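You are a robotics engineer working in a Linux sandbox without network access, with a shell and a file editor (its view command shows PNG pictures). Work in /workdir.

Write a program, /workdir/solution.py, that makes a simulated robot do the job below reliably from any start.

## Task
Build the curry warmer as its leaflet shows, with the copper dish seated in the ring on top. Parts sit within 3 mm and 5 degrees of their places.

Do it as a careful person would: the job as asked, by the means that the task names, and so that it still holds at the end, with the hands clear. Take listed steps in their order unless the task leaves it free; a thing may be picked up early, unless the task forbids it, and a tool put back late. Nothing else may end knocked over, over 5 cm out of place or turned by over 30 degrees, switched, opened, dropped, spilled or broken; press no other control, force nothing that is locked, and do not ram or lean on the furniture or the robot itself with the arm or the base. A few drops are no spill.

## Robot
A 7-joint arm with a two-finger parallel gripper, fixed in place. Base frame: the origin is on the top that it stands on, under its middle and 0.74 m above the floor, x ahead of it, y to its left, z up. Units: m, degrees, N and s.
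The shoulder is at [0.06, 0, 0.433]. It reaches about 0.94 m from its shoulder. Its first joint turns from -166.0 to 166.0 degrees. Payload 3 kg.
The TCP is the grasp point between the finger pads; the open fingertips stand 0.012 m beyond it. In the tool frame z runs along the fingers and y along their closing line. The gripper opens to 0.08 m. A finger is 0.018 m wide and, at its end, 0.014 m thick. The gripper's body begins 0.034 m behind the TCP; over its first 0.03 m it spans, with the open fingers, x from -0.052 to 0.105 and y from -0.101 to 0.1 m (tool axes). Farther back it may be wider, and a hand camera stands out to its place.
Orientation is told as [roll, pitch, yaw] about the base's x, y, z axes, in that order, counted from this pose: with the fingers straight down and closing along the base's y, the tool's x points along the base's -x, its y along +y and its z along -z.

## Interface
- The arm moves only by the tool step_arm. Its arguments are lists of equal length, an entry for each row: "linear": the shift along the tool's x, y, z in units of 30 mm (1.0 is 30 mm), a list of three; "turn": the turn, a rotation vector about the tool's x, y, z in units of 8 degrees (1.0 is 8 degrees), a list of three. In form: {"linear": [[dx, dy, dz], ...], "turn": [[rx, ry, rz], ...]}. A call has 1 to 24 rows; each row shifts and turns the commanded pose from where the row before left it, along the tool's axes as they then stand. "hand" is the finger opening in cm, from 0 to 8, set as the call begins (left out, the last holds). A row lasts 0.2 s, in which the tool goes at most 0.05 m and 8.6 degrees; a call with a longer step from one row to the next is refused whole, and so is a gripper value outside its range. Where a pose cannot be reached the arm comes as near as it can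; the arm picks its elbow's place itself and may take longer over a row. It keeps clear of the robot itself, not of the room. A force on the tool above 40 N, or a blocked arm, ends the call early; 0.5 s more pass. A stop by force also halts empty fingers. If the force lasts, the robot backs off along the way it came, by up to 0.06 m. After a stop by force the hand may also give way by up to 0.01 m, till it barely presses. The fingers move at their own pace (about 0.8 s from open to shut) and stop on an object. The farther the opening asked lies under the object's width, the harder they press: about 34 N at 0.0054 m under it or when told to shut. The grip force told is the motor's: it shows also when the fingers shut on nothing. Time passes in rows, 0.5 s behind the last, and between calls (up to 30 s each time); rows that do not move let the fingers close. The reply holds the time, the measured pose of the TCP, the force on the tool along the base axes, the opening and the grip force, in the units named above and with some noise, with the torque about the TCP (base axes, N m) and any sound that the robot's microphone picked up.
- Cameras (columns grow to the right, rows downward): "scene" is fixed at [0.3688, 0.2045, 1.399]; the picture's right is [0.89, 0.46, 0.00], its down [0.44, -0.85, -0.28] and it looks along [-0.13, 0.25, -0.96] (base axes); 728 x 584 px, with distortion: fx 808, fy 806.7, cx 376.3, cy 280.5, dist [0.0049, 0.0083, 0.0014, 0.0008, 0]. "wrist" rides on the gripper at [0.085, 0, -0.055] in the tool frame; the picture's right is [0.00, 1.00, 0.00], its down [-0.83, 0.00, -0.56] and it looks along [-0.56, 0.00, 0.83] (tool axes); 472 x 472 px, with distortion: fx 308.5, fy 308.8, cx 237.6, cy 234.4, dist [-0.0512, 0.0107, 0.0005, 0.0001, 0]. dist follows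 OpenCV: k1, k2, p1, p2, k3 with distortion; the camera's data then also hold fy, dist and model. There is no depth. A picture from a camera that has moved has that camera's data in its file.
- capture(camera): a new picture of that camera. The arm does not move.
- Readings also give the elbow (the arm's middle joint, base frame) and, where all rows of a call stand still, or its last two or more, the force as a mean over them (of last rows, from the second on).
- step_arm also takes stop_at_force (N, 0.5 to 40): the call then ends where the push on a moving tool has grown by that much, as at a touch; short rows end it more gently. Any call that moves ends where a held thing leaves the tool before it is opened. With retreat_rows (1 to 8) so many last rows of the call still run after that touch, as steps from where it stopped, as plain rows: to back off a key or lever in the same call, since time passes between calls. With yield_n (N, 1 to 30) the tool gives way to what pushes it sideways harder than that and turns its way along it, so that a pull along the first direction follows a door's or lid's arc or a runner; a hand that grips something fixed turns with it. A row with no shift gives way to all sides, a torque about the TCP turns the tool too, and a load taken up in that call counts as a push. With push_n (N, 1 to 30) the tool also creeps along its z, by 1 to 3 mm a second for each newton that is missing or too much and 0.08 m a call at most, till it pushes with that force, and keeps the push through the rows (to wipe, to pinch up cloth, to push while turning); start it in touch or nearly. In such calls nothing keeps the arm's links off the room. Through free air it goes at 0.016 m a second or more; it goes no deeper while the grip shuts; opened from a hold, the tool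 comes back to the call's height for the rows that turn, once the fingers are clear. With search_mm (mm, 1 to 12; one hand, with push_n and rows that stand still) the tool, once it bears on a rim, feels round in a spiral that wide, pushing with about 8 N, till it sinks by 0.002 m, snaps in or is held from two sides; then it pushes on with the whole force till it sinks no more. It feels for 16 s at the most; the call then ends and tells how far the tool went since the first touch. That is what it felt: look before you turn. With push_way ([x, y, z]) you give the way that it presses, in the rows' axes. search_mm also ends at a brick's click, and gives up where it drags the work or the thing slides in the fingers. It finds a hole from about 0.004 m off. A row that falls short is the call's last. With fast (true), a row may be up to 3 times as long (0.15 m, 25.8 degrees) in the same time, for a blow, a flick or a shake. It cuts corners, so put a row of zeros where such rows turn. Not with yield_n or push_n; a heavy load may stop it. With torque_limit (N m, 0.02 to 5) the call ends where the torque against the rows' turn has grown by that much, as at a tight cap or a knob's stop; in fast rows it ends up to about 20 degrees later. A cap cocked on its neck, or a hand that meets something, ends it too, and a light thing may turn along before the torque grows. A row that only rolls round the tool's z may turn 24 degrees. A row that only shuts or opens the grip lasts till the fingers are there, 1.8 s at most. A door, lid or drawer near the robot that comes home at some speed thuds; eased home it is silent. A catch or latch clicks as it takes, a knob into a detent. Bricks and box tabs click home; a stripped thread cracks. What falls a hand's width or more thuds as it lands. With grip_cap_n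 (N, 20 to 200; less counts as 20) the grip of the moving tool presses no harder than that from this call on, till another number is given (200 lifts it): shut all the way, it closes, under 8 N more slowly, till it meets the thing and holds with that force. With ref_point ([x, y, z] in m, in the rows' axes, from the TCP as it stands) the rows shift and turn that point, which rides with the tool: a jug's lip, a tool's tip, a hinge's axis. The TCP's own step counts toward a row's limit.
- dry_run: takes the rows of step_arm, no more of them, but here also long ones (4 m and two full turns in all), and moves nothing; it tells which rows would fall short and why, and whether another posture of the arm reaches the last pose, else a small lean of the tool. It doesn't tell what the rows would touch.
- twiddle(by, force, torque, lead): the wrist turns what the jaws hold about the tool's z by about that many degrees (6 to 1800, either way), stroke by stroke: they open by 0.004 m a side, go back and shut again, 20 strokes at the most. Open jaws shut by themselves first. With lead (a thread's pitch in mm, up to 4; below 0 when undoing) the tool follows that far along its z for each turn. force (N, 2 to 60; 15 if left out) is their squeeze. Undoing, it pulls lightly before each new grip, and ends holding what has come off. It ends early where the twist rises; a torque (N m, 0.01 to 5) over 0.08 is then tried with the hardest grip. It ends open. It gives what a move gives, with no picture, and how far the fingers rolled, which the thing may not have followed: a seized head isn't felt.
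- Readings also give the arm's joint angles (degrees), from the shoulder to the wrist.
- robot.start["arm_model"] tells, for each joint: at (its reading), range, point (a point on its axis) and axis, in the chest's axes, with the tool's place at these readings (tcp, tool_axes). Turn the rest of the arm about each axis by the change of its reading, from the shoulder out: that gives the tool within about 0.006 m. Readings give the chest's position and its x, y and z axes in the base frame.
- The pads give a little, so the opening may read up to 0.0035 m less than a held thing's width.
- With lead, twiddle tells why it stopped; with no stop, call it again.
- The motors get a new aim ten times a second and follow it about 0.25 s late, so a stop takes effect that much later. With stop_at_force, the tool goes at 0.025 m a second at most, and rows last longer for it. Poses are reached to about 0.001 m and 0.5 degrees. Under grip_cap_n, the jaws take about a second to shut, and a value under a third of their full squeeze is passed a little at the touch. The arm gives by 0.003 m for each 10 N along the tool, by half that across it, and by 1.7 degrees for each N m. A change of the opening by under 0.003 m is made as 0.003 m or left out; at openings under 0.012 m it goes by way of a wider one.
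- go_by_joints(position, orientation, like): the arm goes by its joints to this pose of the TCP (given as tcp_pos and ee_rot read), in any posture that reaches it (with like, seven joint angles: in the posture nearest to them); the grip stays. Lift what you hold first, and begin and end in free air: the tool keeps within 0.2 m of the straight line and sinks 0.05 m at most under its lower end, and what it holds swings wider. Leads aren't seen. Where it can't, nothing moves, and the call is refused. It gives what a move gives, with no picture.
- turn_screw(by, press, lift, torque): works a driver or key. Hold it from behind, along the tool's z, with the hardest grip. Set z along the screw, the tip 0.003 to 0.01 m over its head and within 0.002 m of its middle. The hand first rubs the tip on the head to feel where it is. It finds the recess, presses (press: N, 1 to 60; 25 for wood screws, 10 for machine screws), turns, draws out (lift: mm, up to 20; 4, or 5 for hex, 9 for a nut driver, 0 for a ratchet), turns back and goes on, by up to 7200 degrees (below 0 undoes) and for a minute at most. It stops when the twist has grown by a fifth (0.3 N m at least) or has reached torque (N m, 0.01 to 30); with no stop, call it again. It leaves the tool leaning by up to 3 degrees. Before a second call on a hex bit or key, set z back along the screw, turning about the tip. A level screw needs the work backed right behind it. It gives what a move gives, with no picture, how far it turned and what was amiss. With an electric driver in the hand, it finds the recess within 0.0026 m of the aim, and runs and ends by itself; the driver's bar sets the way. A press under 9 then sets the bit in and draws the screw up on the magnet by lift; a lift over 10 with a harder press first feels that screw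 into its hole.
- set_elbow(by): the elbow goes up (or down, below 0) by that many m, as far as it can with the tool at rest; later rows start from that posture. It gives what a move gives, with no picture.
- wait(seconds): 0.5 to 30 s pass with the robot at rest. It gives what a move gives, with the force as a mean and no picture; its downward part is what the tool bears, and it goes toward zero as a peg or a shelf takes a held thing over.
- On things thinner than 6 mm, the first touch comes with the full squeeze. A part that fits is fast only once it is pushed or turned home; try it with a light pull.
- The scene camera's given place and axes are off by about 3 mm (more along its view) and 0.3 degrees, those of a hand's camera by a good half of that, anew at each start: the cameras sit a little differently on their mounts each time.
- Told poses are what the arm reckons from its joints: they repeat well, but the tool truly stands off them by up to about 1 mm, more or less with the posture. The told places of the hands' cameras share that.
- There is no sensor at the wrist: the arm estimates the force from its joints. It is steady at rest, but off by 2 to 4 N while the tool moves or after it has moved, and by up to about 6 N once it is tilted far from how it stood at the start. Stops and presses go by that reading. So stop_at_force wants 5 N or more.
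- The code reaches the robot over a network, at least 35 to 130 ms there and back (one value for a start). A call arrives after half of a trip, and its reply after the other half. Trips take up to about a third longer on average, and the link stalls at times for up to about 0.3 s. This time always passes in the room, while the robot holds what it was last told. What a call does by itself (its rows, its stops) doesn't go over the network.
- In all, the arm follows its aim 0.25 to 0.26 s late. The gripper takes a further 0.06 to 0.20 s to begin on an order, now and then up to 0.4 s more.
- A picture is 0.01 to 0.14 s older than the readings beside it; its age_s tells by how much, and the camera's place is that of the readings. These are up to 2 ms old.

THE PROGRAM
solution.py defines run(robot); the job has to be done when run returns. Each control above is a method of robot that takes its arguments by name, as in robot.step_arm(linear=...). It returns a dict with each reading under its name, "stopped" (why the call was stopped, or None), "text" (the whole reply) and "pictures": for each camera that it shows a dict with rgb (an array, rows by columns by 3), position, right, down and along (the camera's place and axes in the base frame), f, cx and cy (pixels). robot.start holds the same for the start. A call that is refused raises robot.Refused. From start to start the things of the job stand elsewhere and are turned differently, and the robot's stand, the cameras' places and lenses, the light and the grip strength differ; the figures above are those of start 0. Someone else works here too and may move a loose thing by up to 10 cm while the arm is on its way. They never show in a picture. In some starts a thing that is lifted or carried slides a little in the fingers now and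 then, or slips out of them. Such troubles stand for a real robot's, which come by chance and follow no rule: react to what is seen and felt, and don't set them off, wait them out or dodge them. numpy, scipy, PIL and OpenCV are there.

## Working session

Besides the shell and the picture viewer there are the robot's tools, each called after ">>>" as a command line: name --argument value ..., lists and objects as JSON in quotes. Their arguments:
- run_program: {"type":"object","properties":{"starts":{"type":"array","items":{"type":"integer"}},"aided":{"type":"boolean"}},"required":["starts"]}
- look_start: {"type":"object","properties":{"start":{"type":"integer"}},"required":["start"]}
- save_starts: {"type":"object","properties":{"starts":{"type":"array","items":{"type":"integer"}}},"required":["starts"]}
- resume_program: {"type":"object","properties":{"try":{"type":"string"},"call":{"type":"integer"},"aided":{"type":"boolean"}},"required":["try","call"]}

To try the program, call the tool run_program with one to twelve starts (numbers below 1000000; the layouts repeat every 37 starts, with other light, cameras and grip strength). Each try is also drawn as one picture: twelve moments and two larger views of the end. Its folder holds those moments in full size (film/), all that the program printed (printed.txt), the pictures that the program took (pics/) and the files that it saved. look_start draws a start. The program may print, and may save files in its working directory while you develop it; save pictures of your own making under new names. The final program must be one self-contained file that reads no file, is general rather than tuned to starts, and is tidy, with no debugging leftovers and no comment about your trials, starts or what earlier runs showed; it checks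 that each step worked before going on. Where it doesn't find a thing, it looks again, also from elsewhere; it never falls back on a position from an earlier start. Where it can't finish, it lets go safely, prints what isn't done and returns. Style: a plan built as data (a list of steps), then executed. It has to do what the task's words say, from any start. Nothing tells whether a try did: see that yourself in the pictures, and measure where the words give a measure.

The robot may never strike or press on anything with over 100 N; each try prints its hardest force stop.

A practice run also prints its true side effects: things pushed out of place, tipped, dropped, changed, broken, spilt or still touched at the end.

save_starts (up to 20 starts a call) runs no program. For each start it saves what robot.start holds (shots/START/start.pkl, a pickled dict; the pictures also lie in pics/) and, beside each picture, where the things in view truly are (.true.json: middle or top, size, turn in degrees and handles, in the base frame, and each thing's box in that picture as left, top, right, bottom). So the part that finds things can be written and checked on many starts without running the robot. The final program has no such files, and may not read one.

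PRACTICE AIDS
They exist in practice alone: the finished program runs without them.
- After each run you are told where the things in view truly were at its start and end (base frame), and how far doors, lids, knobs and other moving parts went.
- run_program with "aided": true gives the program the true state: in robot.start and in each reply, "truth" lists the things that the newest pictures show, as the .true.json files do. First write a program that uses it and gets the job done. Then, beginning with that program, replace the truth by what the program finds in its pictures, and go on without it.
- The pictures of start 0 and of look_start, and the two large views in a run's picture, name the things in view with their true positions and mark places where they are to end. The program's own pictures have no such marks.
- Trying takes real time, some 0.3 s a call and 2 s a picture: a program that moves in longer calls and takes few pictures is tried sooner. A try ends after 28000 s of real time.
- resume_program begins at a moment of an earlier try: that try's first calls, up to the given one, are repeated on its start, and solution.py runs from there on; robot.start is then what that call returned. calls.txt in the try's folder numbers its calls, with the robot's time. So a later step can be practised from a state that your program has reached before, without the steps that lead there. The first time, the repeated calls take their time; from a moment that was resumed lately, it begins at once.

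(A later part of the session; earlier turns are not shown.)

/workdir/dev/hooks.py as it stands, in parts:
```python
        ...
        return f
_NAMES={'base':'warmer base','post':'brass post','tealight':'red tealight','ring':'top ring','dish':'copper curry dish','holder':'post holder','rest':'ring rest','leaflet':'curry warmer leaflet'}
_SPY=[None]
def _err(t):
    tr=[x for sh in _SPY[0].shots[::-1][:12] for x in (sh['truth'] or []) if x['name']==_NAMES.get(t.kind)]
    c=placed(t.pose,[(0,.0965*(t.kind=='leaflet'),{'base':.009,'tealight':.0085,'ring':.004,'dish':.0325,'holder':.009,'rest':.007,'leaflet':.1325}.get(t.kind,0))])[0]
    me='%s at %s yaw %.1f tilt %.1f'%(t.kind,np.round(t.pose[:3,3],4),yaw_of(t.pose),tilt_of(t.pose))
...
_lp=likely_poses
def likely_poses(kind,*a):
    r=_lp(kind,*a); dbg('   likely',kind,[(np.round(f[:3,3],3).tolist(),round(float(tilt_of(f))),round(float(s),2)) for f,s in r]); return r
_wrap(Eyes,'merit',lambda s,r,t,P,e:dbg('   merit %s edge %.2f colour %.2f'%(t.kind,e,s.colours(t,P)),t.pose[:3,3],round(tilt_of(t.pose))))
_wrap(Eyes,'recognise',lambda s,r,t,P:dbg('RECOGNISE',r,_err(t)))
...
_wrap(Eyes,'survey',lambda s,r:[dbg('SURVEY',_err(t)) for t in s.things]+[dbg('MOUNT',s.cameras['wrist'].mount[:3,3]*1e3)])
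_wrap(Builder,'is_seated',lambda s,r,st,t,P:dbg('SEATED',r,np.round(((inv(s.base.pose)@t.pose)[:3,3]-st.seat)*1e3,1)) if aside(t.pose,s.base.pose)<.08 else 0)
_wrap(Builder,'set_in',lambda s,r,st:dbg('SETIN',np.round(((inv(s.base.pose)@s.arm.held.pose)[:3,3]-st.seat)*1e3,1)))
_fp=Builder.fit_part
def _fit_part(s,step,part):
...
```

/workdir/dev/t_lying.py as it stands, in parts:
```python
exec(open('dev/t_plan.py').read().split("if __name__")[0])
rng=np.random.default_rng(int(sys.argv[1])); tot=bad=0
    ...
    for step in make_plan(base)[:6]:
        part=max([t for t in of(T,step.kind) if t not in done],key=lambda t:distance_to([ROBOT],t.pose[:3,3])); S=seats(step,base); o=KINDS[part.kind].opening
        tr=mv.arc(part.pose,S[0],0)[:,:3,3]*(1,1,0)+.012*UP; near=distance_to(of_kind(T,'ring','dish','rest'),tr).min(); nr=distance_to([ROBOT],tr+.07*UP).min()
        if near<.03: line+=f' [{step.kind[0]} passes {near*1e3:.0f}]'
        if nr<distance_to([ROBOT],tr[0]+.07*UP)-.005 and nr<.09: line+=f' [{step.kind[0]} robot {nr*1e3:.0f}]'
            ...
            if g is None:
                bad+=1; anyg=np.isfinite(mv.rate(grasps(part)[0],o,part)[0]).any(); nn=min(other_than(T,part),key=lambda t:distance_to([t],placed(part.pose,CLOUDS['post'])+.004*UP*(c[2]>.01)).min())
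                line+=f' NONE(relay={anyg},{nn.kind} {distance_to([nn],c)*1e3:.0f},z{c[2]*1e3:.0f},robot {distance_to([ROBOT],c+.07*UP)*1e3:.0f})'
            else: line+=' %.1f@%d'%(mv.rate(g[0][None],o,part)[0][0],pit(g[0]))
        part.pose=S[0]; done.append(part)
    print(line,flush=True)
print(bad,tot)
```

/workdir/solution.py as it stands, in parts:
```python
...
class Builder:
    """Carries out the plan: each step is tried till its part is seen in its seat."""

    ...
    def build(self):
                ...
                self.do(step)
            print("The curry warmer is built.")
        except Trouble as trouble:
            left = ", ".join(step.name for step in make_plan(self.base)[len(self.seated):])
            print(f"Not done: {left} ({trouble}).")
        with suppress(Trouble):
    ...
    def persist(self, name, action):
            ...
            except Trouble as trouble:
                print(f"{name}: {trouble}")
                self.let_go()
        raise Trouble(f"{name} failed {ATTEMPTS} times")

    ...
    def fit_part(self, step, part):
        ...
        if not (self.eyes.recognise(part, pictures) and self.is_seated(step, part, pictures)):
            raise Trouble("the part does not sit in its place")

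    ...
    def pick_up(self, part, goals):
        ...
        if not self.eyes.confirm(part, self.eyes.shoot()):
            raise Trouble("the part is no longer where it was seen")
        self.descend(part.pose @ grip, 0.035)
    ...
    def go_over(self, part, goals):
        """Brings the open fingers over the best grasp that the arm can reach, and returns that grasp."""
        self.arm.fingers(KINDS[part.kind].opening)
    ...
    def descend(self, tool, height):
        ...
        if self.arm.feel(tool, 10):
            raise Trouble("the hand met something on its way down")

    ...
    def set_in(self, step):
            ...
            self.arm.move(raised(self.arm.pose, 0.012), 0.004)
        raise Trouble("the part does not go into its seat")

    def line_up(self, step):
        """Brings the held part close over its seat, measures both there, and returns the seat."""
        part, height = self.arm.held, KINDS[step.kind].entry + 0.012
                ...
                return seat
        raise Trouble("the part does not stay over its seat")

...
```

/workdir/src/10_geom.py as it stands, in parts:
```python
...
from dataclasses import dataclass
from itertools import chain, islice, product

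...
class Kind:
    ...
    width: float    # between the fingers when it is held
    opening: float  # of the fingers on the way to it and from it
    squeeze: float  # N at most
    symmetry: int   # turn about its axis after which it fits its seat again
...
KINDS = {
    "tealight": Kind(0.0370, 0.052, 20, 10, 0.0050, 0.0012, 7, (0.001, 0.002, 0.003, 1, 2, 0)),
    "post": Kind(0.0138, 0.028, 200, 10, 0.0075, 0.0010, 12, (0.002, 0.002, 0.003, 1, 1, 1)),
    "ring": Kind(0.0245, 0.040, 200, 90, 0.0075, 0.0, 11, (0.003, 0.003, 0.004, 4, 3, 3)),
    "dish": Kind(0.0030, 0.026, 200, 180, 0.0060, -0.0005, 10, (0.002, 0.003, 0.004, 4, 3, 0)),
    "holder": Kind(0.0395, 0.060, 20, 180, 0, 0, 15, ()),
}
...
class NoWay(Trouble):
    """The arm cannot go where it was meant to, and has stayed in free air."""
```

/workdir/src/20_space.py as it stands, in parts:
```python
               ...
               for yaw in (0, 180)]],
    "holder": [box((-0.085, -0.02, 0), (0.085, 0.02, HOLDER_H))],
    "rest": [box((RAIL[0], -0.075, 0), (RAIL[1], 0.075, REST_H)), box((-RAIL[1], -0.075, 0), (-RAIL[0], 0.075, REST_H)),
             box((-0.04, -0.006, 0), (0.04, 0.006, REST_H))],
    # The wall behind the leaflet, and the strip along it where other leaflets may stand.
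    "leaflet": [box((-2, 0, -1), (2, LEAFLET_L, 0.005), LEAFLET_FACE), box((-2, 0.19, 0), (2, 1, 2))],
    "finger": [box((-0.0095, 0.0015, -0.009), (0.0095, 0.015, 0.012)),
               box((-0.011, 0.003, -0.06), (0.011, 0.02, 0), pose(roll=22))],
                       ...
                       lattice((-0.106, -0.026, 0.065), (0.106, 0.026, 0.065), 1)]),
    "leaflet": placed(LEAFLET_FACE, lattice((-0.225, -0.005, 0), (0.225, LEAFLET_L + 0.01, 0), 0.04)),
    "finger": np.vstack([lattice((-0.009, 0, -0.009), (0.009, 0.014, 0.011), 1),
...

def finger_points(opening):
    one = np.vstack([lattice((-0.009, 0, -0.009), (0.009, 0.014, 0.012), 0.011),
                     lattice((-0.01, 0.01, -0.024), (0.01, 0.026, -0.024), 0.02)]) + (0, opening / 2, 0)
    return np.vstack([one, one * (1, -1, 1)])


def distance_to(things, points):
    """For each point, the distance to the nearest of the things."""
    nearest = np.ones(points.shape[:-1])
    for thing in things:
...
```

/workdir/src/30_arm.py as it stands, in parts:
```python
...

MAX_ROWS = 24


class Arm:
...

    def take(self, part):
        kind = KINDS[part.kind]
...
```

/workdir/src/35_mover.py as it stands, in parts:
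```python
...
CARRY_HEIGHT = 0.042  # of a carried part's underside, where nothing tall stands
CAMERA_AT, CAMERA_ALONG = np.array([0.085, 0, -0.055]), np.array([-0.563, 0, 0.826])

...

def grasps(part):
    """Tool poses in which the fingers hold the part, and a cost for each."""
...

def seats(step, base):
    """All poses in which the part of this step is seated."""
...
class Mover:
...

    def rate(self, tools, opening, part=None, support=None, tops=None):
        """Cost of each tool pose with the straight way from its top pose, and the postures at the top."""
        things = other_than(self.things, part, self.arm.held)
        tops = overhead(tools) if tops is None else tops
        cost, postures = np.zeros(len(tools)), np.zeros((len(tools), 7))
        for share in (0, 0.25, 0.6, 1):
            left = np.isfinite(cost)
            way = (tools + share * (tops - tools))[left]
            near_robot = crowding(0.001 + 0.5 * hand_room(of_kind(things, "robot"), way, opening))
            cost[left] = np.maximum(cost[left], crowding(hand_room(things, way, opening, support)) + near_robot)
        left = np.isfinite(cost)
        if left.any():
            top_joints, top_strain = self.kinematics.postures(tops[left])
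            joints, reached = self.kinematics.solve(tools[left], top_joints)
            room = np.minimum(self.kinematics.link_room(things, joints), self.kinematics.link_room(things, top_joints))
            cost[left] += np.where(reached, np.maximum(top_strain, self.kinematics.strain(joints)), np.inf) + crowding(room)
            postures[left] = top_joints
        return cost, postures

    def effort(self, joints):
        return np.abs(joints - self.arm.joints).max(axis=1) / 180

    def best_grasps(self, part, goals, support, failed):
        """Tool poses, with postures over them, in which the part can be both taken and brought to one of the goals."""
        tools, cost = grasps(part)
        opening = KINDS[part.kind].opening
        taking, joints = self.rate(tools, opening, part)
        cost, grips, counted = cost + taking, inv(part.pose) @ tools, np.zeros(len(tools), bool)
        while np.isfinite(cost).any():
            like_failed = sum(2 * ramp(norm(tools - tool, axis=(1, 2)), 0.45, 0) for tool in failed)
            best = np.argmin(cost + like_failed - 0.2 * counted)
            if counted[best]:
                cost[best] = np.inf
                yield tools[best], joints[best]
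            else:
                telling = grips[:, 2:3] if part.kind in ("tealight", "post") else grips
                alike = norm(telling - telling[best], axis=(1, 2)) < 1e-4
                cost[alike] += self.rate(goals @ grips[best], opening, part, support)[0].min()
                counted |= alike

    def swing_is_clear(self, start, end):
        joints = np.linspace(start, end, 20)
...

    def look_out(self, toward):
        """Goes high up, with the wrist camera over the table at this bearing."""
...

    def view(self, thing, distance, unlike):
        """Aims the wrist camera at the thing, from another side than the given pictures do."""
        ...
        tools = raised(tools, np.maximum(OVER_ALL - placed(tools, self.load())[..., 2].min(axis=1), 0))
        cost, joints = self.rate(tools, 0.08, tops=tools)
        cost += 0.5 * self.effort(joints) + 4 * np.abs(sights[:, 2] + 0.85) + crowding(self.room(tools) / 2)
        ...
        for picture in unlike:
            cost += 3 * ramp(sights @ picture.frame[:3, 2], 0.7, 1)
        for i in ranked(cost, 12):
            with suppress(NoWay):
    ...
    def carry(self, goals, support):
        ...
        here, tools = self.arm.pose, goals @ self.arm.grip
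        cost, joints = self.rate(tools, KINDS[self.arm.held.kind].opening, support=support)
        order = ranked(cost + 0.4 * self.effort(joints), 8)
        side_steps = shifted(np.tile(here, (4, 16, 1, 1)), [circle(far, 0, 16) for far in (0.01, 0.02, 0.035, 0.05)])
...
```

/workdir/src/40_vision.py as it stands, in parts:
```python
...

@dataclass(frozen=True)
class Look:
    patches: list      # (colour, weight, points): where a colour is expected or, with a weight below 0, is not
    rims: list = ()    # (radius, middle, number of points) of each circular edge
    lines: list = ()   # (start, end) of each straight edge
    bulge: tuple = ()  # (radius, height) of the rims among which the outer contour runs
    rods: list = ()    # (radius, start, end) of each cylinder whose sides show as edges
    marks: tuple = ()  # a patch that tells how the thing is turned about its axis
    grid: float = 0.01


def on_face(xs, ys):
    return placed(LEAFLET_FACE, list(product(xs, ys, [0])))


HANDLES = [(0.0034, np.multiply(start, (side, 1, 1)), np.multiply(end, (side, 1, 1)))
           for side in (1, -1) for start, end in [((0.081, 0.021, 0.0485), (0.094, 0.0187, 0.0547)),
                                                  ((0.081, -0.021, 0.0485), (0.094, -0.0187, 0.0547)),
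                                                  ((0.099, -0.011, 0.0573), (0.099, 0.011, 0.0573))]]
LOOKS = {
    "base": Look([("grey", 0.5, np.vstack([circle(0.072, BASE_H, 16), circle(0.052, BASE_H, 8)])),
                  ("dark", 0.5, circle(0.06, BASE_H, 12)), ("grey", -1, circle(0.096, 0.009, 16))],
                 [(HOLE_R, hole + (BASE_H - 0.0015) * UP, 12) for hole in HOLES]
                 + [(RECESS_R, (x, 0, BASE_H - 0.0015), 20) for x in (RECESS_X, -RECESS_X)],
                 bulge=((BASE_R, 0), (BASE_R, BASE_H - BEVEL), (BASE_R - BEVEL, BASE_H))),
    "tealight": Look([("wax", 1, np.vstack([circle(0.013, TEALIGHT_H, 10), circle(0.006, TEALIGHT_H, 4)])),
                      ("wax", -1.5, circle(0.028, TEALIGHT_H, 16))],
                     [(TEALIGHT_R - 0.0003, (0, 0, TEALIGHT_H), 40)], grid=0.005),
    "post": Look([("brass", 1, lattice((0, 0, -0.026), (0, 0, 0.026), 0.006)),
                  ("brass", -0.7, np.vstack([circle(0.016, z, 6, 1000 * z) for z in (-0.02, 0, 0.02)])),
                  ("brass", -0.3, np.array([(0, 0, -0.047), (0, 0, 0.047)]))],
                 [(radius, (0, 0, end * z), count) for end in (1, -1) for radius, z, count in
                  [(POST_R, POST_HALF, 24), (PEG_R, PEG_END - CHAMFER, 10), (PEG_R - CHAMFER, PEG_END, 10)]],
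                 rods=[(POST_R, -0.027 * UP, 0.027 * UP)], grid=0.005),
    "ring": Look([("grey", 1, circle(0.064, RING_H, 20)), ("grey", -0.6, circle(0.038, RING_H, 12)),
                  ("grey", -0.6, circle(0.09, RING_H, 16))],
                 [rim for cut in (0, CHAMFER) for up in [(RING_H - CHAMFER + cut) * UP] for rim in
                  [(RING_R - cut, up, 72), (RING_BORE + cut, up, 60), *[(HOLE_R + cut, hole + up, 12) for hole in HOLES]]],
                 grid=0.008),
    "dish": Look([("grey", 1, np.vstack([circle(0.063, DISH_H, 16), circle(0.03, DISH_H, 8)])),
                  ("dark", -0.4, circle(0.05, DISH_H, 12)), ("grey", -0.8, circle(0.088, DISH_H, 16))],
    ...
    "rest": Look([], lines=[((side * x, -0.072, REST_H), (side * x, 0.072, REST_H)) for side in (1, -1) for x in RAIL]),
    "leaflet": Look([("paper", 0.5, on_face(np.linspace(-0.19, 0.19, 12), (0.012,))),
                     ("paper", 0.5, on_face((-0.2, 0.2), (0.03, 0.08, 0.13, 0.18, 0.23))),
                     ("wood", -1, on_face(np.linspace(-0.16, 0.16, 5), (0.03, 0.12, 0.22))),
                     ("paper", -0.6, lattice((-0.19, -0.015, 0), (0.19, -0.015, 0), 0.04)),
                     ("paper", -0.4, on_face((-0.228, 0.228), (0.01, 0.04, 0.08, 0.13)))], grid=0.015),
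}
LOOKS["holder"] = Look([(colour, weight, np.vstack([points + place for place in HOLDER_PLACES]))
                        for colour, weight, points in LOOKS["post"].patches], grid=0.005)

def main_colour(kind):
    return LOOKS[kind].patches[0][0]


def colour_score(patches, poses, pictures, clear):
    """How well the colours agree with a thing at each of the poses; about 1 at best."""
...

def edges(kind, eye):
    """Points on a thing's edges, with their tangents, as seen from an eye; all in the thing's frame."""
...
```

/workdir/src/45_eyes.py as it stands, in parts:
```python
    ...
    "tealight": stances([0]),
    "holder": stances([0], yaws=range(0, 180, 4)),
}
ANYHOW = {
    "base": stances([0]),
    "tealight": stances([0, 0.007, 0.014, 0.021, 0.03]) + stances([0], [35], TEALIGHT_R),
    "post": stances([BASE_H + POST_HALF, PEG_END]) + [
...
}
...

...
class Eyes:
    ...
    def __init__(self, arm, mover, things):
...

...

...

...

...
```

```bash
cd /workdir && python - <<'E'
exec(open('dev/ed.py').read())
# ---- geometry
sub('10_','"dish": Kind(0.0030, 0.026, 200, 180, 0.0060, -0.0005, 10, (0.002, 0.003, 0.004, 4, 3, 0)),','"dish": Kind(0.0030, 0.026, 200, 180, 0.0060, -0.0005, 10, (0.001, 0.001, 0.004, 4, 3, 4)),')
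sub('20_','''    # The wall behind the leaflet, and the strip along it where other leaflets may stand.
    "leaflet": [box((-2, 0, -1), (2, LEAFLET_L, 0.005), LEAFLET_FACE), box((-2, 0.19, 0), (2, 1, 2))],
''','''    # With the wall behind it, and the strips along that wall where other leaflets may stand.
    "leaflet": [box((-2, 0.19, 0), (2, 1, 2)), *[box((left, 0, -1), (right, LEAFLET_L, 0.005), LEAFLET_FACE)
                                                 for left, right in [(-2, -0.36), (-0.23, 0.23), (0.36, 2)]]],
''')
sub('20_','''    "holder": [box(''','''    "row": [tube(radius, z - half, z + half, at=(x, y)) for x, y, z in HOLDER_PLACES
            for radius, half in [(POST_R, POST_HALF), (PEG_R - CHAMFER, PEG_END)]],
    "holder": [box(''')
sub('20_','''    "leaflet": placed(''','''    "row": np.array(HOLDER_PLACES),
    "holder": lattice((-0.085, -0.02, 0), (0.085, 0.02, HOLDER_H), 0.04),
    "leaflet": placed(''')
between('20_','def finger_points','def distance_to','''def finger_points(opening):
    """Points of both fingers at an opening, or at each of several."""
    one = np.vstack([lattice((-0.009, 0, -0.009), (0.009, 0.014, 0.012), 0.011),
                     lattice((-0.01, 0.01, -0.024), (0.01, 0.026, -0.024), 0.02)])
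    one = one + np.multiply.outer(opening, [(0, 0.5, 0)])
    return np.concatenate([one, one * (1, -1, 1)], axis=-2)


''')
# ---- arm
between('30_','    def take(self',None,'''    def take(self, part, grasp):
        self.fingers(0, grip_cap_n=KINDS[part.kind].squeeze)
        if self.opening < 0.5 * grasp.width or abs(self.opening - grasp.width) > 0.004:
            raise Trouble(f"the fingers shut to {1000 * self.opening:.0f} mm, which is not the part's width")
        self.held, self.grip = part, grasp.grip


''')
# ---- grasps
between('35_','def grasps(part):','def seats(','''@dataclass(frozen=True)
class Grasp:
    """A way to take a part. Both poses are the tool's, in the part's frame."""
    aim: np.ndarray   # before the fingers shut
    grip: np.ndarray  # after it, as they may turn the part
    cost: float
    width: float
    opening: float


def grasps(part):
    yaws, kind = np.arange(0, 360, 7.5), KINDS[part.kind]
    if part.kind == "post" and tilt_of(part.pose) > 20:
        return list(fallen_post_grasps(part))
    if part.kind == "post":
        options = [(tool_pose((0, 0, z), yaw, pitch), leaning(pitch) + 30 * (0.015 - z))
                   for yaw in yaws for z in (0.015, 0.005) for pitch in POST_PITCHES]
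    elif part.kind == "tealight":
        options = [(pose(yaw=yaw) @ raised(tool, 0.007 + tip_depth(tool)), leaning(pitch) + 100 * short)
                   for pitch, short in [(-15, 0), (0, 0), (15, 0), (30, 0), (45, 0), (53, 0), (53, 0.006)]
                   for tool in [tool_pose((short, 0, 0), 0, pitch)] for yaw in yaws]
    elif part.kind == "ring":
        options = [(pose(yaw=place) @ tool_pose((0, HOLE_CIRCLE, z), yaw, pitch),
                    pitch / 40 + abs(wrapped(place, 90)) / 200 + 60 * z)
                   for place in range(0, 360, 15) for yaw in (0, 180) for pitch in (0, 15, 30) for z in (0.002, 0.013)]
    elif part.kind == "holder":
        options = [(tool_pose((x, 0, 0.018), yaw, pitch), leaning(pitch) + 5 * abs(x))
                   for x in np.linspace(-0.066, 0.066, 7) for yaw in (0, 180) for pitch in (0, 15, 30, 45)]
    else:
        options = [(pose(yaw=side + place) @ tool_pose((0, 0.0718, 0.042), 0, 0, -14) @ pose(yaw=yaw, pitch=pitch),
                    abs(place) / 200 + pitch / 30)
                   for side in (0, 180) for place in range(-48, 49, 16) for yaw in (0, 180) for pitch in (0, 20)]
    return [Grasp(grip, grip, cost, kind.width, kind.opening) for grip, cost in options]


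def fallen_post_grasps(post):
    """Across the post, squarely or askew, or else from end to end."""
    kind = KINDS["post"]
    for end, yaw, z, pitch in product((0, 180), (0, 180), (0.015, 0.004), POST_PITCHES):
        tool = post.pose @ pose(roll=end) @ tool_pose((0, 0, z), yaw, pitch)
        if tilt_of(post.pose) > 65:
            tool = raised(tool, tip_depth(tool) - POST_R + 0.0015)
        for skew in (0, -20, 20, -40, 40) if tool[2, 2] < -0.3 else ():
            aim = pose(tool[:3, 3], skew) @ shifted(tool, -tool[:3, 3])
            yield Grasp(inv(post.pose) @ aim, inv(post.pose) @ tool, leaning(pitch) + 30 * (0.015 - z) + abs(skew) / 15,
                        kind.width, 0.024 + 0.00045 * abs(skew))
    for yaw, off, pitch in product((-90, 90), (-0.004, 0, 0.004), (-15, 0, 15, 30)):
        level = raised(tool_pose((off, 0, 0), 0, pitch), tip_depth(tool_pose((0, 0, 0), 0, pitch)) - POST_R + 0.0015)
        grip = pose(pitch=-90) @ pose(yaw=yaw) @ level
        yield Grasp(grip, grip, 1 + leaning(pitch) + 100 * abs(off), 2 * PEG_END, 0.08)


''')
sub('35_','CAMERA_AT, CAMERA_ALONG =','POST_PITCHES = -45, -38, -32, -20, 0, 15, 30, 45, 58, 68, 75, 90\nCAMERA_AT, CAMERA_ALONG =')
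between('35_','    def rate(self','    def swing_is_clear','''    def rate(self, tools, opening, part=None, support=None, tops=None):
        """Cost of each tool pose with the straight way from its top pose, and the postures at the top."""
        things = other_than(self.things, part, self.arm.held)
        tops = overhead(tools) if tops is None else tops
        cost, postures = np.zeros(len(tools)), np.zeros((len(tools), 7))
        for share in (0, 0.25, 0.6, 1):
            left = np.isfinite(cost)
            way, openings = (tools + share * (tops - tools))[left], np.broadcast_to(opening, left.shape)[left]
            near_robot = crowding(0.001 + 0.5 * hand_room(of_kind(things, "robot"), way, openings))
            cost[left] = np.maximum(cost[left], crowding(hand_room(things, way, openings, support)) + near_robot)
        left = np.isfinite(cost)
        if left.any():
            top_joints, top_strain = self.kinematics.postures(tops[left])
            joints, reached = self.kinematics.solve(tools[left], top_joints)
            room = np.minimum(self.kinematics.link_room(things, joints), self.kinematics.link_room(things, top_joints))
            strain = np.maximum(top_strain, self.kinematics.strain(joints))
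            cost[left] += np.where(reached, strain, np.inf) + crowding(room)
            postures[left] = top_joints
        return cost, postures

    def effort(self, joints):
        return np.abs(joints - self.arm.joints).max(axis=1) / 180

    def best_grasps(self, part, goals, support, failed):
        """Grasps, with postures over them, in which the part can be both taken and brought to one of the goals."""
        options = grasps(part)
        tools, grips = part.pose @ [grasp.aim for grasp in options], np.array([grasp.grip for grasp in options])
        cost, joints = self.rate(tools, [grasp.opening for grasp in options], part)
        cost, counted = cost + [grasp.cost for grasp in options], np.zeros(len(tools), bool)
        while np.isfinite(cost).any():
            like_failed = sum(2 * ramp(norm(tools - tool, axis=(1, 2)), 0.45, 0) for tool in failed)
            best = np.argmin(cost + like_failed - 0.2 * counted)
            if counted[best]:
                cost[best] = np.inf
                yield options[best], joints[best]
            else:
                telling = grips[:, 2:3] if part.kind in ("tealight", "post") else grips
                alike = norm(telling - telling[best], axis=(1, 2)) < 1e-4
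                cost[alike] += self.rate(goals @ grips[best], options[best].width + 0.012, part, support)[0].min()
                counted |= alike

''')
sub('35_','''            cost += 3 * ramp(sights @ picture.frame[:3, 2], 0.7, 1)
''','''            cost += 3 * ramp(sights @ (point - picture.frame[:3, 3]) / norm(point - picture.frame[:3, 3]), 0.65, 1)
''')
sub('35_','''        cost, joints = self.rate(tools, KINDS[self.arm.held.kind].opening, support=support)
''','''        cost, joints = self.rate(tools, self.arm.opening + 0.012, support=support)
''')
E
python - <<'E'
s=open('dev/t_lying.py').read()
s=s.replace("np.isfinite(mv.rate(grasps(part)[0],o,part)[0]).any()","np.isfinite(mv.rate(part.pose@[g.aim for g in grasps(part)],[g.opening for g in grasps(part)],part)[0]).any()")
s=s.replace("else: line+=' %.1f@%d'%(mv.rate(g[0][None],o,part)[0][0],pit(g[0]))","else: pass").replace("if near<.03","if near<-1").replace("print(line,flush=True)","len(line)>3 and print(line,flush=True)")
open('dev/t_lying.py','w').write(s)
s=open('dev/t_plan.py').read()
s=s.replace("o=KINDS[part.kind].opening\n","o=KINDS[part.kind].opening; g=g and (part.pose@g[0].aim,)\n")
open('dev/t_plan.py','w').write(s)
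E
export OMP_NUM_THREADS=1; time (python dev/t_lying.py 0 > /tmp/l0 2>&1 & python dev/t_lying.py 1 > /tmp/l1 2>&1; wait); cat /tmp/l0 /tmp/l1
```

```text
16 NONE(relay=True,base 22,z7,robot 283)
18 NONE(relay=True,base 8,z7,robot 260)
20 NONE(relay=False,holder 11,z7,robot 9)
22 NONE(relay=True,holder 8,z7,robot 157)
32 NONE(relay=True,base 37,z7,robot 280)
36 [p robot 62] [p robot 69] NONE(relay=False,base 18,z7,robot 35)
6 72
 3 NONE(relay=True,holder 26,z7,robot 206)
 9 NONE(relay=True,tealight 11,z25,robot 352)
11 NONE(relay=False,holder 13,z7,robot 81)
17 NONE(relay=True,base 10,z7,robot 316)
19 NONE(relay=True,base 7,z25,robot 370)
21 NONE(relay=True,holder 22,z7,robot 277)
6 68
real	0m30.230s
user	0m55.912s
sys	0m0.507s
```

```bash
cd /workdir && python - <<'E'
exec(open('dev/ed.py').read())
sub('10_','    opening: float  # of the fingers on the way to it and from it\n','    spare: float    # by how much they stand wider on the way to it and from it\n')
for a,b in (('0.0370, 0.052','0.0370, 0.015'),('0.0138, 0.028','0.0138, 0.014'),('0.0245, 0.040','0.0245, 0.016'),('0.0030, 0.026','0.0030, 0.023'),('0.0395, 0.060','0.0395, 0.020')): sub('10_',a,b)
sub('35_','cost, kind.width, kind.opening) for','cost, kind.width, kind.width + kind.spare) for')
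sub('35_','''                cost[alike] += self.rate(goals @ grips[best], options[best].width + 0.012, part, support)[0].min()
''','''                opening = options[best].width + KINDS[part.kind].spare
                cost[alike] += self.rate(goals @ grips[best], opening, part, support)[0].min()
''')
sub('35_','self.arm.opening + 0.012, support=support)','self.arm.opening + KINDS[self.arm.held.kind].spare, support=support)')
# ---- vision
between('40_','LOOKS["holder"] =','def main_colour','''LOOKS["row"] = Look(
    [(colour, weight, np.vstack([points + place for place in HOLDER_PLACES]))
     for colour, weight, points in LOOKS["post"].patches],
    [(radius, np.add(middle, place), count) for radius, middle, count in LOOKS["post"].rims for place in HOLDER_PLACES],
    rods=[(radius, start + place, end + place) for radius, start, end in LOOKS["post"].rods for place in HOLDER_PLACES],
    grid=0.005)


''')
sub('40_','''                     ("paper", -0.6, lattice((-0.19, -0.015, 0), (0.19, -0.015, 0), 0.04)),
''','''                     ("wood", 0.4, lattice((-0.19, -0.02, 0), (0.19, -0.02, 0), 0.04)),
''')
sub('40_','("paper", 0.5, on_face(np.linspace','("paper", 0.3, on_face(np.linspace')
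sub('40_','("paper", 0.5, on_face((-0.2','("paper", 0.3, on_face((-0.2')
between('40_','def colour_score','def edges(','''def colour_score(patches, poses, pictures, clear, least_shown=0.8):
    """How well the colours agree with a thing at each of the poses: about 1 at best, less where little of it shows."""
    score = 0
    for colour, weight, points in patches:
        spots = placed(poses.astype(np.float32), points.astype(np.float32))
        sums = sum(sampled(np.dstack([picture.colours[colour] * usable, usable]), picture.project(spots))
                   for picture, usable in zip(pictures, clear))
        found, shown = np.moveaxis((sums / np.maximum(sums[..., 1:], 1)).mean(axis=-2), -1, 0)
        score = score + weight * found / np.maximum(shown, least_shown)
    return score


def likely_poses(kind, stances, middle, reach, pictures, known):
    """Poses, among the stances at all places within reach of the middle, that suit the colours; the best first."""
    look = LOOKS[kind]
    clear = [picture.beside(known) for picture in pictures]
    steps = np.arange(-reach, reach, look.grid)
    places = np.stack(np.meshgrid(steps, steps, [0]), axis=-1).reshape(-1, 3)
    places = places[norm(places, axis=1) < reach] + (*middle[:2], 0)
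    places = places[distance_to(of_kind(known, "robot", "leaflet"), places + 0.01 * UP) > 0]
    colour, _, points = look.patches[0]
    poses = []
    for stance in stances:
        spread = shifted(np.tile(stance, (len(places), 1, 1)), places)
        poses.append(spread[colour_score([(colour, 1, points[1::len(points) // 3])], spread, pictures, clear, 0.3) > 0.3])
    poses = np.concatenate(poses)
    scores = colour_score(look.patches, poses, pictures, clear)
    while scores.max(initial=0) > 0.25:
        best = poses[scores.argmax()]
        yield best, scores.max()
        scores[norm(poses[:, :3, 3] - best[:3, 3], axis=1) < 4 * look.grid] = 0


''')
# ---- eyes
sub('45_','    "holder": stances([0], yaws=range(0, 180, 4)),\n}\nANYHOW = {\n    "base": stances([0]),\n','    "row": stances([0], yaws=range(0, 180, 4)),\n}\nANYHOW = {\n    **AS_LAID_OUT,\n')
between('45_','SURE_COLOURS = ','FREE, LEVEL','''LEAST_COLOURS = {"base": 0.1, "ring": 0.1, "dish": 0.1, "tealight": 0.6, "post": 0.2, "row": 0.3}
LEAST_EDGES = {"base": 0.6, "ring": 0.62, "dish": 0.6, "tealight": 0.72, "post": 0.58, "row": 0.58}
VIEW_DISTANCE = {"base": 0.2, "ring": 0.21, "dish": 0.26, "tealight": 0.18, "post": 0.17, "row": 0.22}
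''')
between('45_','        self.lookouts = middle','    def shoot','''        self.lookouts = cycle([[(middle + turn, pitch) for turn in turns]
                               for turns, pitch in [((-30, 0, 30, 62), 22), ((72, 45, 15, -15, -48), 42)]])

''')
between('45_','    def overviews(self)','    def close_ups','''    def overview(self):
        """Pictures of the whole table by both cameras in turn, from other places than the time before."""
        pictures = []
        for toward, pitch in next(self.lookouts):
            with suppress(NoWay):
                self.mover.look_out(toward, pitch)
            pictures += [self.shoot(), self.shoot("scene")]
        return pictures

''')
between('45_','    def close_ups','    def orient_rest','''    def close_ups(self, thing, count):
        pictures = []
        while len(pictures) < count:
            self.mover.view(thing, VIEW_DISTANCE[thing.kind], pictures)
            pictures.append(self.shoot())
        return pictures

    def known(self, thing):
        """The things whose pixels say nothing about this one."""
        return [other for other in other_than(self.things, thing)
                if other.kind in ("robot", "leaflet", "dish") or other is self.arm.held
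                or main_colour(other.kind) == main_colour(thing.kind)]

    def guesses(self, thing, ways, middle, reach, pictures, most):
        found = likely_poses(thing.kind, ways[thing.kind], middle, reach, pictures, self.known(thing))
        return [frame for frame, _ in islice(found, most)]

    def survey(self):
        """Finds all things, measures the cameras' mounts, and returns the base."""
        def shows_close_up(thing):
            return self.recognise(thing, self.close_ups(thing, 2))

        self.things[:] = of_kind(self.things, "robot")
        pictures = self.overview()
        self.spot("leaflet", pictures, lambda leaflet: distance_to([leaflet], np.r_[SHOULDER, 0.1]) > 0.3, 30)
        base = self.spot("base", pictures, lambda thing: self.calibrate(thing, pictures[1::2]))
        for kind in ("dish", "ring", "tealight", "tealight"):
            self.spot(kind, pictures, lambda thing: self.refine(thing, pictures, LEVEL) > 0.05 or shows_close_up(thing))
        row = self.spot("row", pictures, shows_close_up)
        self.things.remove(row)
        self.things += [Thing("holder", row.pose), *[Thing("post", row.pose @ pose(at)) for at in HOLDER_PLACES]]
        self.things += [Thing("rest", raised(ring.pose, -ring.pose[2, 3])) for ring in of_kind(self.things, "ring")]
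        self.orient_rest(pictures)
        return base

    def spot(self, kind, pictures, holds_true, most=4):
        """Adds a thing of this kind at the likeliest pose on the whole table that holds true."""
        thing = Thing(kind, pose())
        for thing.pose in self.guesses(thing, AS_LAID_OUT, SHOULDER, 0.95, pictures, most):
            with suppress(NoWay):
                if holds_true(thing):
                    self.things.append(thing)
                    return thing
        raise Trouble(f"the {kind} is not to be seen")

    def calibrate(self, base, scene_pictures):
        """Fits the base together with the wrist camera's mount, and then the scene camera's mount to the base."""
        pictures = self.close_ups(base, 3)
        on_table, mount = (0.01, 0.01, 0.0003, 0, 0, 5), (0.003, 0.003, 0.003, 0.1, 0.1, 0.1)
        for base.pose in self.guesses(base, AS_LAID_OUT, base.pose[:3, 3], 0.04, pictures, 1):
            fit(base, pictures, self.things, on_table, reach=0.01, camera_freedom=mount)
        turn_to_marks(base, pictures)
        if self.merit(base, pictures, fit(base, pictures, self.things, on_table, reach=0.003, camera_freedom=mount)) < 0.08:
            self.cameras["wrist"].mount = np.eye(4)
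            return False
        fit(base, scene_pictures, self.things, np.zeros(6), reach=0.015, camera_freedom=(*mount[:3], 0.5, 0.5, 0.1))
        return True

''')
between('45_','    def sketch(self','    def colours(self','''    def refine(self, thing, pictures, freedom):
        """Fits the thing to the pictures from a rough pose. Returns how well it then shows: above 0 is good."""
        others = other_than(self.things, thing)
        fit(thing, pictures, others, freedom, reach=0.8 * LOOKS[thing.kind].grid)
        if thing.kind == "post":
            thing.pose = along_axis(thing.pose)
        if tilt_of(thing.pose) < {"post": 12, "tealight": 5}.get(thing.kind, 2.5):
            thing.pose, freedom = upright(thing.pose), LEVEL
        if thing.kind in ("base", "ring", "dish"):
            turn_to_marks(thing, pictures)
        return self.merit(thing, pictures, fit(thing, pictures, others, freedom, reach=0.003))

''')
between('45_','    def recognise(self','    def confirm(self','''    def recognise(self, thing, pictures):
        """Measures the thing in close-ups, at or near its last place. Returns whether it is there."""
        before, results = thing.pose, []
        for guess in [before, *self.guesses(thing, ANYHOW, before[:3, 3], 0.045, pictures, 3)]:
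            for freedom in [LEVEL] * (tilt_of(guess) < 2) + [FREE] * (thing.kind in KINDS):
                thing.pose = upright(guess) if freedom is LEVEL else guess
                merit = self.refine(thing, pictures, freedom)
                if all(apart(thing.pose, twin.pose) > 0.01 for twin in of_kind(self.known(thing), thing.kind)):
                    results.append((merit, thing.pose))
        merit, thing.pose = max([(0, before), *results], key=lambda result: result[0])
        return merit > 0

    def locate(self, thing):
        """Measures the thing from close by, after a search if it has left its place. Returns the close-ups."""
        before, tried = thing.pose, []
        for thing.pose in chain([before], self.search(thing)):
            if sum(apart(thing.pose, frame) < 0.02 for frame in tried) < 2:
                tried.append(thing.pose)
                with suppress(NoWay):
                    pictures = self.close_ups(thing, 2 if len(tried) < 3 else 3)
                    if self.recognise(thing, pictures):
                        return pictures
            thing.pose = before
        raise Trouble(f"the {thing.kind} is not to be found")

    def search(self, thing):
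        """Places where the thing may be, seen from over its last place first and from all round the table then."""
        middle = thing.pose[:3, 3]
        with suppress(NoWay):
            self.mover.view(thing, 0.4, [])
            yield from self.guesses(thing, ANYHOW, middle, 0.25, [self.shoot(), self.shoot("scene")], 2)
        yield from self.guesses(thing, ANYHOW, middle, 0.5, self.overview(), 5)

''')
sub('45_','if score > SURE_COLOURS[thing.kind]:','if score > 0.7:')
sub('45_','''                for frame, score in likely_poses(thing.kind, [stance], thing.pose[:3, 3], 0.13, [picture], self.known(thing), 1):
''','''                found = likely_poses(thing.kind, [stance], thing.pose[:3, 3], 0.13, [picture], self.known(thing))
                for frame, score in islice(found, 1):
''')
sub('45_','for freedom in [LEVEL] * (tilt_of(guess) < 2) +','for freedom in [LEVEL] * int(tilt_of(guess) < 2) +')
between('45_','        sags = ','            merit, best =','''        usual = [(yaw, 0, 0) for yaw in ((0, -6, 6) if part.kind == "dish" else (0,))]
        unusual = product([0], range(-32, 33, 8), (0, -7, 7) if part.kind in ("ring", "dish") else (0,))
        for turns, enough in (usual, LEAST_EDGES[part.kind] + 0.08), (unusual, 0.48):
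            for turn, slide in product(turns, np.arange(0, 0.028, 0.003)):
                trial = Thing(part.kind, tool @ pose((0, 0, 0), *turn) @ inv(tool) @ raised(part.pose, -slide))
                edge = fit(trial, [picture], [], play, about=tool, reach=0.0025)
                results.append((edge - 2 * apart(trial.pose, part.pose), trial))
''')
sub('40_','    return LOOKS[kind].patches[0][0]','    return LOOKS[kind].patches[0][0] if kind in LOOKS and LOOKS[kind].patches else None')
sub('10_','chain, islice, product','chain, cycle, islice, product')
between('35_','    def look_out','    def view(','''    def look_out(self, toward, pitch=22):
        """Goes high up, with the wrist camera over the table at this bearing."""
        goal = pose((*SHOULDER, 0), toward) @ tool_pose((0.36, 0, 0.42), 0, pitch)
        self.travel(goal, self.kinematics.postures(goal[None])[0][0])

''')
between('hooks','def likely_poses(kind,*a):',"_wrap(Eyes,'merit'",'''def likely_poses(kind,*a):
    r=list(islice(_lp(kind,*a),30)); dbg('   likely',kind,[(np.round(f[:3,3],3).tolist(),round(float(tilt_of(f))),round(float(s),2)) for f,s in r[:3]]); return r
''')
sub('hooks',"'holder':'post holder',","'holder':'post holder','row':'post holder',")
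sub('hooks',"'holder':.009,","'holder':.009,'row':.009,")
E
cat > src/50_task.py <<'E'
# ---------------------------------------------------------------- building

ATTEMPTS = 8
NUDGES = np.vstack([np.zeros((2, 3)), circle(0.0014, 0, 5), circle(0.0028, 0, 7)])


class Builder:
    """Carries out the plan: each step is tried till its part is seen in its seat."""

    def __init__(self, robot):
        self.stand = Thing("robot", pose())
        self.things = [self.stand]
        self.arm = Arm(robot)
        self.mover = Mover(self.arm, self.things)
        self.eyes = Eyes(self.arm, self.mover, self.things)
        self.base = Thing("base", pose())
        self.table = None       # points that lie on the table for sure
        self.taken_from = None  # the pose that the held part had
        self.seated = []
        self.failed_grasps = []

    def build(self):
        try:
            self.persist("survey", self.survey)
            for step in make_plan(self.base):
                self.do(step)
            print("The curry warmer is built.")
        except Trouble as trouble:
            left = ", ".join(step.name for step in make_plan(self.base)[len(self.seated):])
            print(f"Not done: {left} ({trouble}).")
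        with suppress(Trouble):
            self.mover.look_out(bearing(self.arm.pose))

    def persist(self, name, action):
        for _ in range(ATTEMPTS):
            try:
                return action()
            except Trouble as trouble:
                print(f"{name}: {trouble}")
                self.let_go()
        raise Trouble(f"{name} failed {ATTEMPTS} times")

    def survey(self):
        self.arm.fingers(WIDEST)
        self.base = self.eyes.survey()
        places = [thing.pose[:3, 3] * (1, 1, 0) for thing in other_than(self.things, self.stand)]
        self.table = np.vstack([np.linspace(a, b, 16) for a, b in combinations(places, 2)])

    def loose(self, *kinds):
        return of_kind(other_than(self.things, *self.seated), *kinds)

    def do(self, step):
        part = max(self.loose(step.kind), key=lambda thing: distance_to([self.stand], thing.pose[:3, 3]))
        self.failed_grasps = []
        self.persist(step.name, lambda: self.fit_part(step, part))
        self.seated.append(part)

    def fit_part(self, step, part):
        self.eyes.keep_track(self.loose("tealight", "ring", "dish"))
        if self.is_seated(step, part):
            return
        try:
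            self.pick_up(part, seats(step, self.base))
        except NoGrasp:
            self.make_room(part)
            self.eyes.locate(part)
            self.pick_up(part, seats(step, self.base))
        self.set_in(step)
        self.release()
        if not self.is_seated(step, part):
            raise Trouble("the part does not sit in its place")

    def is_seated(self, step, part):
        """Finds the part, wherever it is, and tells whether that is in the step's seat."""
        pictures = self.eyes.locate(part)
        if aside(part.pose, self.base.pose) > BASE_R:
            return False
        self.watch_base(pictures)
        seat = self.nearest_seat(step, part)
        turned = norm(turn_between(seat, part.pose)) if part.kind in ("ring", "dish") else tilt_of(part.pose)
        return aside(seat, part.pose) < 0.0026 and abs(seat[2, 3] - part.pose[2, 3]) < 0.0028 and turned < 3

    def nearest_seat(self, step, part):
        return min(seats(step, self.base), key=lambda seat: norm(turn_between(seat, part.pose)))

    def watch_base(self, pictures):
        """Finds the base again, with all that stands on it, if the pictures show that it has been moved."""
        if not self.eyes.confirm(self.base, pictures):
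            before = self.base.pose
            self.arm.move(overhead(self.arm.pose, 0.08), 0.015)
            self.eyes.locate(self.base)
            self.base.pose = self.base.pose @ pose(yaw=180 * round((yaw_of(before) - yaw_of(self.base.pose)) / 180))
            for thing in self.seated:
                thing.pose = self.base.pose @ inv(before) @ thing.pose

    # Taking a part

    def pick_up(self, part, goals):
        grasp = self.go_over(part, goals)
        self.arm.move(raised(part.pose @ grasp.aim, 0.045), 0.02)
        if not self.eyes.confirm(part, [self.eyes.shoot()]):
            raise Trouble("the part is no longer where it was seen")
        self.seize(part, grasp)
        self.arm.move(raised(self.arm.pose, 0.014), 0.004)

    def go_over(self, part, goals):
        """Brings the open fingers over the best grasp that the arm can reach, and returns that grasp."""
        for grasp, joints in islice(self.mover.best_grasps(part, goals, self.base, self.failed_grasps), 30):
            tool = part.pose @ grasp.aim
            self.failed_grasps.append(tool)
            with suppress(NoWay):
                self.mover.travel(overhead(tool), joints)
                self.arm.fingers(grasp.opening)
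                if self.arm.reaches([tool]):
                    return grasp
        raise NoGrasp(f"the hand cannot get at the {part.kind}")

    def seize(self, part, grasp):
        if self.arm.feel(raised(part.pose @ grasp.aim, 0.035), 10) or self.arm.feel(part.pose @ grasp.aim, 10):
            raise Trouble("the hand met something on its way down")
        self.taken_from = part.pose
        self.arm.take(part, grasp)
        self.failed_grasps.pop()

    def make_room(self, part):
        """Moves a part that cannot be taken for its seat where it is; a post in the holder goes with that."""
        holder, = of_kind(self.things, "holder")
        posts = [post for post in self.loose("post")
                 if norm(placed(holder.pose, HOLDER_PLACES) - post.pose[:3, 3], axis=1).min() < 0.012]
        if part in posts:
            self.draw_holder(holder, posts, part)
        else:
            goals = self.free_poses(part)
            self.pick_up(part, goals)
            self.put_down(goals)

    def draw_holder(self, holder, posts, part):
        """Slides the holder a little way from the robot's stand."""
        shift = max(circle(0.036, 0, 24), key=lambda by: distance_to([self.stand], part.pose[:3, 3] + by))
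        before, goal = holder.pose, shifted(self.holder_home, shift)
        self.seize(holder, self.go_over(holder, goal[None]))
        self.arm.feel(goal @ self.arm.grip, KINDS["holder"].push)
        for post in posts:
            post.pose = holder.pose @ inv(before) @ post.pose
        self.release()

    def free_poses(self, part):
        """Poses in which the part lies where the table has most room."""
        others = other_than(self.things, part)
        room = np.minimum(distance_to(others, self.table) + 0.04, distance_to(others, self.table + 0.08 * UP))
        lying = pose((0, 0, POST_R), 0, 90) if part.kind == "post" else pose()
        return np.array([pose(self.table[room.argmax()], yaw) @ lying for yaw in range(0, 360, 15)])

    # Setting it down

    def set_in(self, step):
        kind = KINDS[step.kind]
        for nudge in NUDGES:
            tool = shifted(self.line_up(step) @ self.arm.grip, nudge)
            self.arm.feel(raised(tool, kind.entry + 0.003), kind.push)
            self.arm.feel(raised(tool, kind.gap), kind.push, 0.0015)
            if self.arm.pose[2, 3] < tool[2, 3] + 0.0028:
                return
            self.arm.move(raised(self.arm.pose, 0.012), 0.004)
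        raise Trouble("the part does not go into its seat")

    def line_up(self, step):
        """Brings the held part close over its seat, measures both there, and returns the seat."""
        part, height = self.arm.held, KINDS[step.kind].entry + 0.012
        for _ in range(ATTEMPTS):
            seat = self.nearest_seat(step, part)
            if aside(seat, part.pose) > 0.005 or norm(turn_between(seat, part.pose)) > 6:
                self.mover.carry(seats(step, self.base), self.base)
            else:
                self.arm.feel(raised(seat @ self.arm.grip, height))
            picture = self.eyes.shoot()
            self.eyes.measure_grip(picture)
            self.watch_base([picture])
            seat = self.nearest_seat(step, part)
            if apart(raised(seat, height), part.pose) < 0.003:
                return seat
        raise Trouble("the part does not stay over its seat")

    def put_down(self, goals):
        """Sets the held part down at one of the goals, by feel."""
        tool = self.mover.carry(goals, None) @ self.arm.grip
        if not self.arm.feel(raised(tool, 0.012)):
            self.arm.feel(raised(tool, 0.0005), pace=0.0015)
        self.release()

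    def release(self):
        spare = KINDS[self.arm.held.kind].spare if self.arm.held else 0.008
        self.arm.fingers(min(self.arm.opening + spare, WIDEST))
        self.arm.move(overhead(self.arm.pose), 0.015)
        self.arm.fingers(WIDEST)

    def let_go(self):
        """Puts a held part down, if need be where it is, and leaves the open hand over all things."""
        with suppress(Trouble):
            if self.arm.held:
                part = self.arm.held
                return self.put_down(self.free_poses(part) if part.kind == "post" else self.taken_from[None])
        with suppress(Trouble):
            if self.arm.held:
                self.arm.feel(raised(self.arm.pose, -placed(self.arm.pose, self.mover.load())[:, 2].min()), pace=0.002)
        with suppress(Trouble):
            self.release()


def run(robot):
    Builder(robot).build()
E
```

```text
(no output)
```

```bash
cd /workdir && python - <<'E'
exec(open('dev/ed.py').read())
sub('10_','chain, cycle, islice','chain, combinations, cycle, islice')
sub('10_','''and has stayed in free air."""
''','''and has stayed in free air."""


class NoGrasp(NoWay):
    """The hand cannot take a part in a way that lets it go where it should."""
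''')
sub('30_','MAX_ROWS = 24\n','MAX_ROWS = 24\nWIDEST = 0.08\n')
sub('35_','self.rate(tools, 0.08, tops=tools)','self.rate(tools, WIDEST, tops=tools)')
between('45_','    def confirm(self','        if edge > LEAST','''    def confirm(self, thing, pictures):
        """Corrects the thing's pose by pictures from close by. Returns False if they show it to be gone."""
        before, others = thing.pose, other_than(self.things, thing)
        if sum(len(visible_edges(thing, picture, others)[0]) for picture in pictures) < 25:
            return True
        edge = fit(thing, pictures, others, SLIGHT, about=upright(before), reach=0.003)
''')
between('50_','    def make_room','        for post in posts:','''    def make_room(self, part):
        """Moves a part that cannot be taken for its seat where it is; a post in the holder goes with that."""
        holder, = of_kind(self.things, "holder")
        offsets = {post: min(post.pose[:3, 3] - placed(holder.pose, HOLDER_PLACES), key=norm) for post in self.loose("post")}
        posts = [post for post, offset in offsets.items() if norm(offset) < 0.012]
        if part in posts:
            holder.pose = shifted(holder.pose, offsets[part] * (1, 1, 0))
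            self.draw_holder(holder, posts, part)
        else:
            goals = self.free_poses(part)
            self.pick_up(part, goals)
            self.put_down(goals)

    def draw_holder(self, holder, posts, part):
        """Slides the holder a little way from its first place, so that the part gets clear of the robot's stand."""
        def gain(shift):
            room = distance_to(other_than(self.things, holder, *posts), placed(self.holder_home, CLOUDS["holder"]) + shift)
            return distance_to([self.stand], part.pose[:3, 3] + 0.03 * UP + shift) + 5 * min(room.min() - 0.005, 0)

        before, goal = holder.pose, shifted(self.holder_home, max(circle(0.038, 0, 24), key=gain))
        self.seize(holder, self.go_over(holder, goal[None]))
        self.arm.feel(goal @ self.arm.grip, KINDS["holder"].push)
''')
sub('50_','''        self.taken_from = None  # the pose that the held part had
''','''        self.taken_from = None  # the pose that the held part had
        self.holder_home = None
''')
sub('50_','''        places = [thing.pose''','''        self.holder_home = of_kind(self.things, "holder")[0].pose
        places = [thing.pose''')
sub('hooks',"lambda s,r,st,t,P:dbg('SEATED'","lambda s,r,st,t:dbg('SEATED'")
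sub('hooks',"_fp=Builder.fit_part","""def _final(s,r,st):
    tr=[x for sh in _SPY[0].shots[::-1][:2] for x in (sh['truth'] or [])]; b=[x for x in tr if x['name']=='warmer base']; c=[x for x in tr if x['name']==_NAMES[st.kind]]
    if b and c:
        B=pose((*b[0]['centre'][:2],0),yaw_of(s.base.pose)+wrapped(b[0]['yaw']-yaw_of(s.base.pose),180)); seat=placed(B,[st.seat])[0]+UP*{'tealight':.008,'ring':.004,'dish':.032}.get(st.kind,0)
        x=min(c,key=lambda x:norm(seat-x['centre'])); dbg('FINAL',st.kind,'%.1f'%(1e3*norm(seat-x['centre'])),'%.0f'%({'ring':abs(wrapped(x['yaw']-b[0]['yaw'],90)),'dish':abs(wrapped(x['yaw']-b[0]['yaw'],180))}.get(st.kind,0)+min(x['tilt'],180-x['tilt'])))
_wrap(Builder,'do',_final)
_wrap(Builder,'make_room',lambda s,r,t:dbg('MADE ROOM'))
_fp=Builder.fit_part""")
E
sh dev/mk.sh dev/hooks.py
cat > /tmp/t.py <<'E'
exec(open('dev/v.py').read())
import types
E=Eyes.__new__(Eyes); E.arm=types.SimpleNamespace(held=None)
for n in (2,7,19,36,21,23):
    R=Run('012_start%d'%n); P=[R.pic(i) for i in (3,4,5,6)]; E.things=[ROBOT]; T=[t for p in P for t in p.true]; line=str(n); t0=time.time()
    for k in ('leaflet','base','dish','ring','tealight','tealight','row'):
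        th=Thing(k,pose()); r=list(islice(likely_poses(k,AS_LAID_OUT[k],SHOULDER,.95,P,E.known(th)),2)); tt=of(T,'holder' if k=='row' else k)
        line+=f' {k[:3]}:'+','.join('%.2f'%s+('' if tt and min(aside(f,t.pose) for t in tt)<.025 else 'x') for f,s in r)
        if r: th.pose=r[0][0]; E.things.append(th)
    print(line,'%.0fs'%(time.time()-t0))
E
python /tmp/t.py
```

```text
1548 solution.py
2 lea:0.95x,0.64x bas:0.85,0.60x dis:0.93,0.65x rin:0.94,0.31x tea:1.00,1.00 tea:1.00,0.45x row:0.82,0.62x 5s
7 lea:0.87x,0.53x bas:0.94,0.59x dis:0.87,0.56x rin:1.00,0.28x tea:0.80,0.79 tea:0.79 row:0.56,0.53x 5s
19 lea:0.87x,0.57x bas:0.91,0.61x dis:0.81,0.65x rin:1.00,0.32x tea:0.99,0.98 tea:0.98,0.38x row:0.78,0.69x 5s
36 lea:0.92,0.74x bas:0.96,0.39x dis:0.91,0.61x rin:1.00,0.39x tea:1.00,0.97 tea:0.97,0.64x row:0.53,0.46x 6s
21 lea:0.84,0.57x bas:0.88,0.36x dis:0.91,0.53x rin:1.00,0.27x tea:0.96,0.85 tea:0.85 row:0.66x,0.61x 6s
23 lea:0.91,0.60x bas:0.96,0.62x dis:0.87,0.42x rin:0.99,0.31x tea:0.98,0.95 tea:0.95,0.29x row:0.55,0.47x 4s
```

```bash
cd /workdir && grep 'holder' runs/012_start21/log.txt | head -3; cat > /tmp/t.py <<'E'
exec(open('dev/v.py').read())
import types
E=Eyes.__new__(Eyes); E.arm=types.SimpleNamespace(held=None); ims=[]
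for n in (21,36):
    R=Run('012_start%d'%n); P=[R.pic(i) for i in (3,4,5,6)]; T=[t for p in P for t in p.true]; E.things=[ROBOT,of(T,'dish')[0]]
    b=calib2(R); fit(b,P[1::2],[],np.zeros(6),reach=.015,camera_freedom=(.003,.003,.003,.5,.5,.1))
    th=Thing('row',pose()); r=list(islice(likely_poses('row',AS_LAID_OUT['row'],SHOULDER,.95,P,E.known(th)),3)); h=of(T,'holder')[0]
    print([((f-h.pose)[:2,3]*1e3,round(yaw_of(f)-yaw_of(h.pose)),s) for f,s in r])
    for p in P[:3]:
        t=Thing('row',h.pose); c=p.project(placed(h.pose,[(0,0,.04)]))[0]; w=200
        a=cv2.getRectSubPix(p.rgb,(w,w),tuple(map(float,c))); m=cv2.getRectSubPix((np.dstack([p.colours['brass']]*3)*255).astype(np.uint8),(w,w),tuple(map(float,c))); ims+=[a,m]
sheet(ims,6,size=(270,270))
E
python /tmp/t.py
```

```text
   likely holder [([0.42, 0.205, 0.0], 0, 0.67)]
SURVEY holder at [0.42  0.205 0.   ] yaw 56.0 tilt 0.0 ERR [ 2. 12.  0.] trueyaw -123.0 tilt 0Traceback (most recent call last):
  File "/tmp/t.py", line 7, in <module>
    th=Thing('row',pose()); r=list(islice(likely_poses('row',AS_LAID_OUT['row'],SHOULDER,.95,P,E.known(th)),3)); h=of(T,'holder')[0]
                                                                                                                   ~~~~~~~~~~~~~~^^^
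IndexError: list index out of range
```

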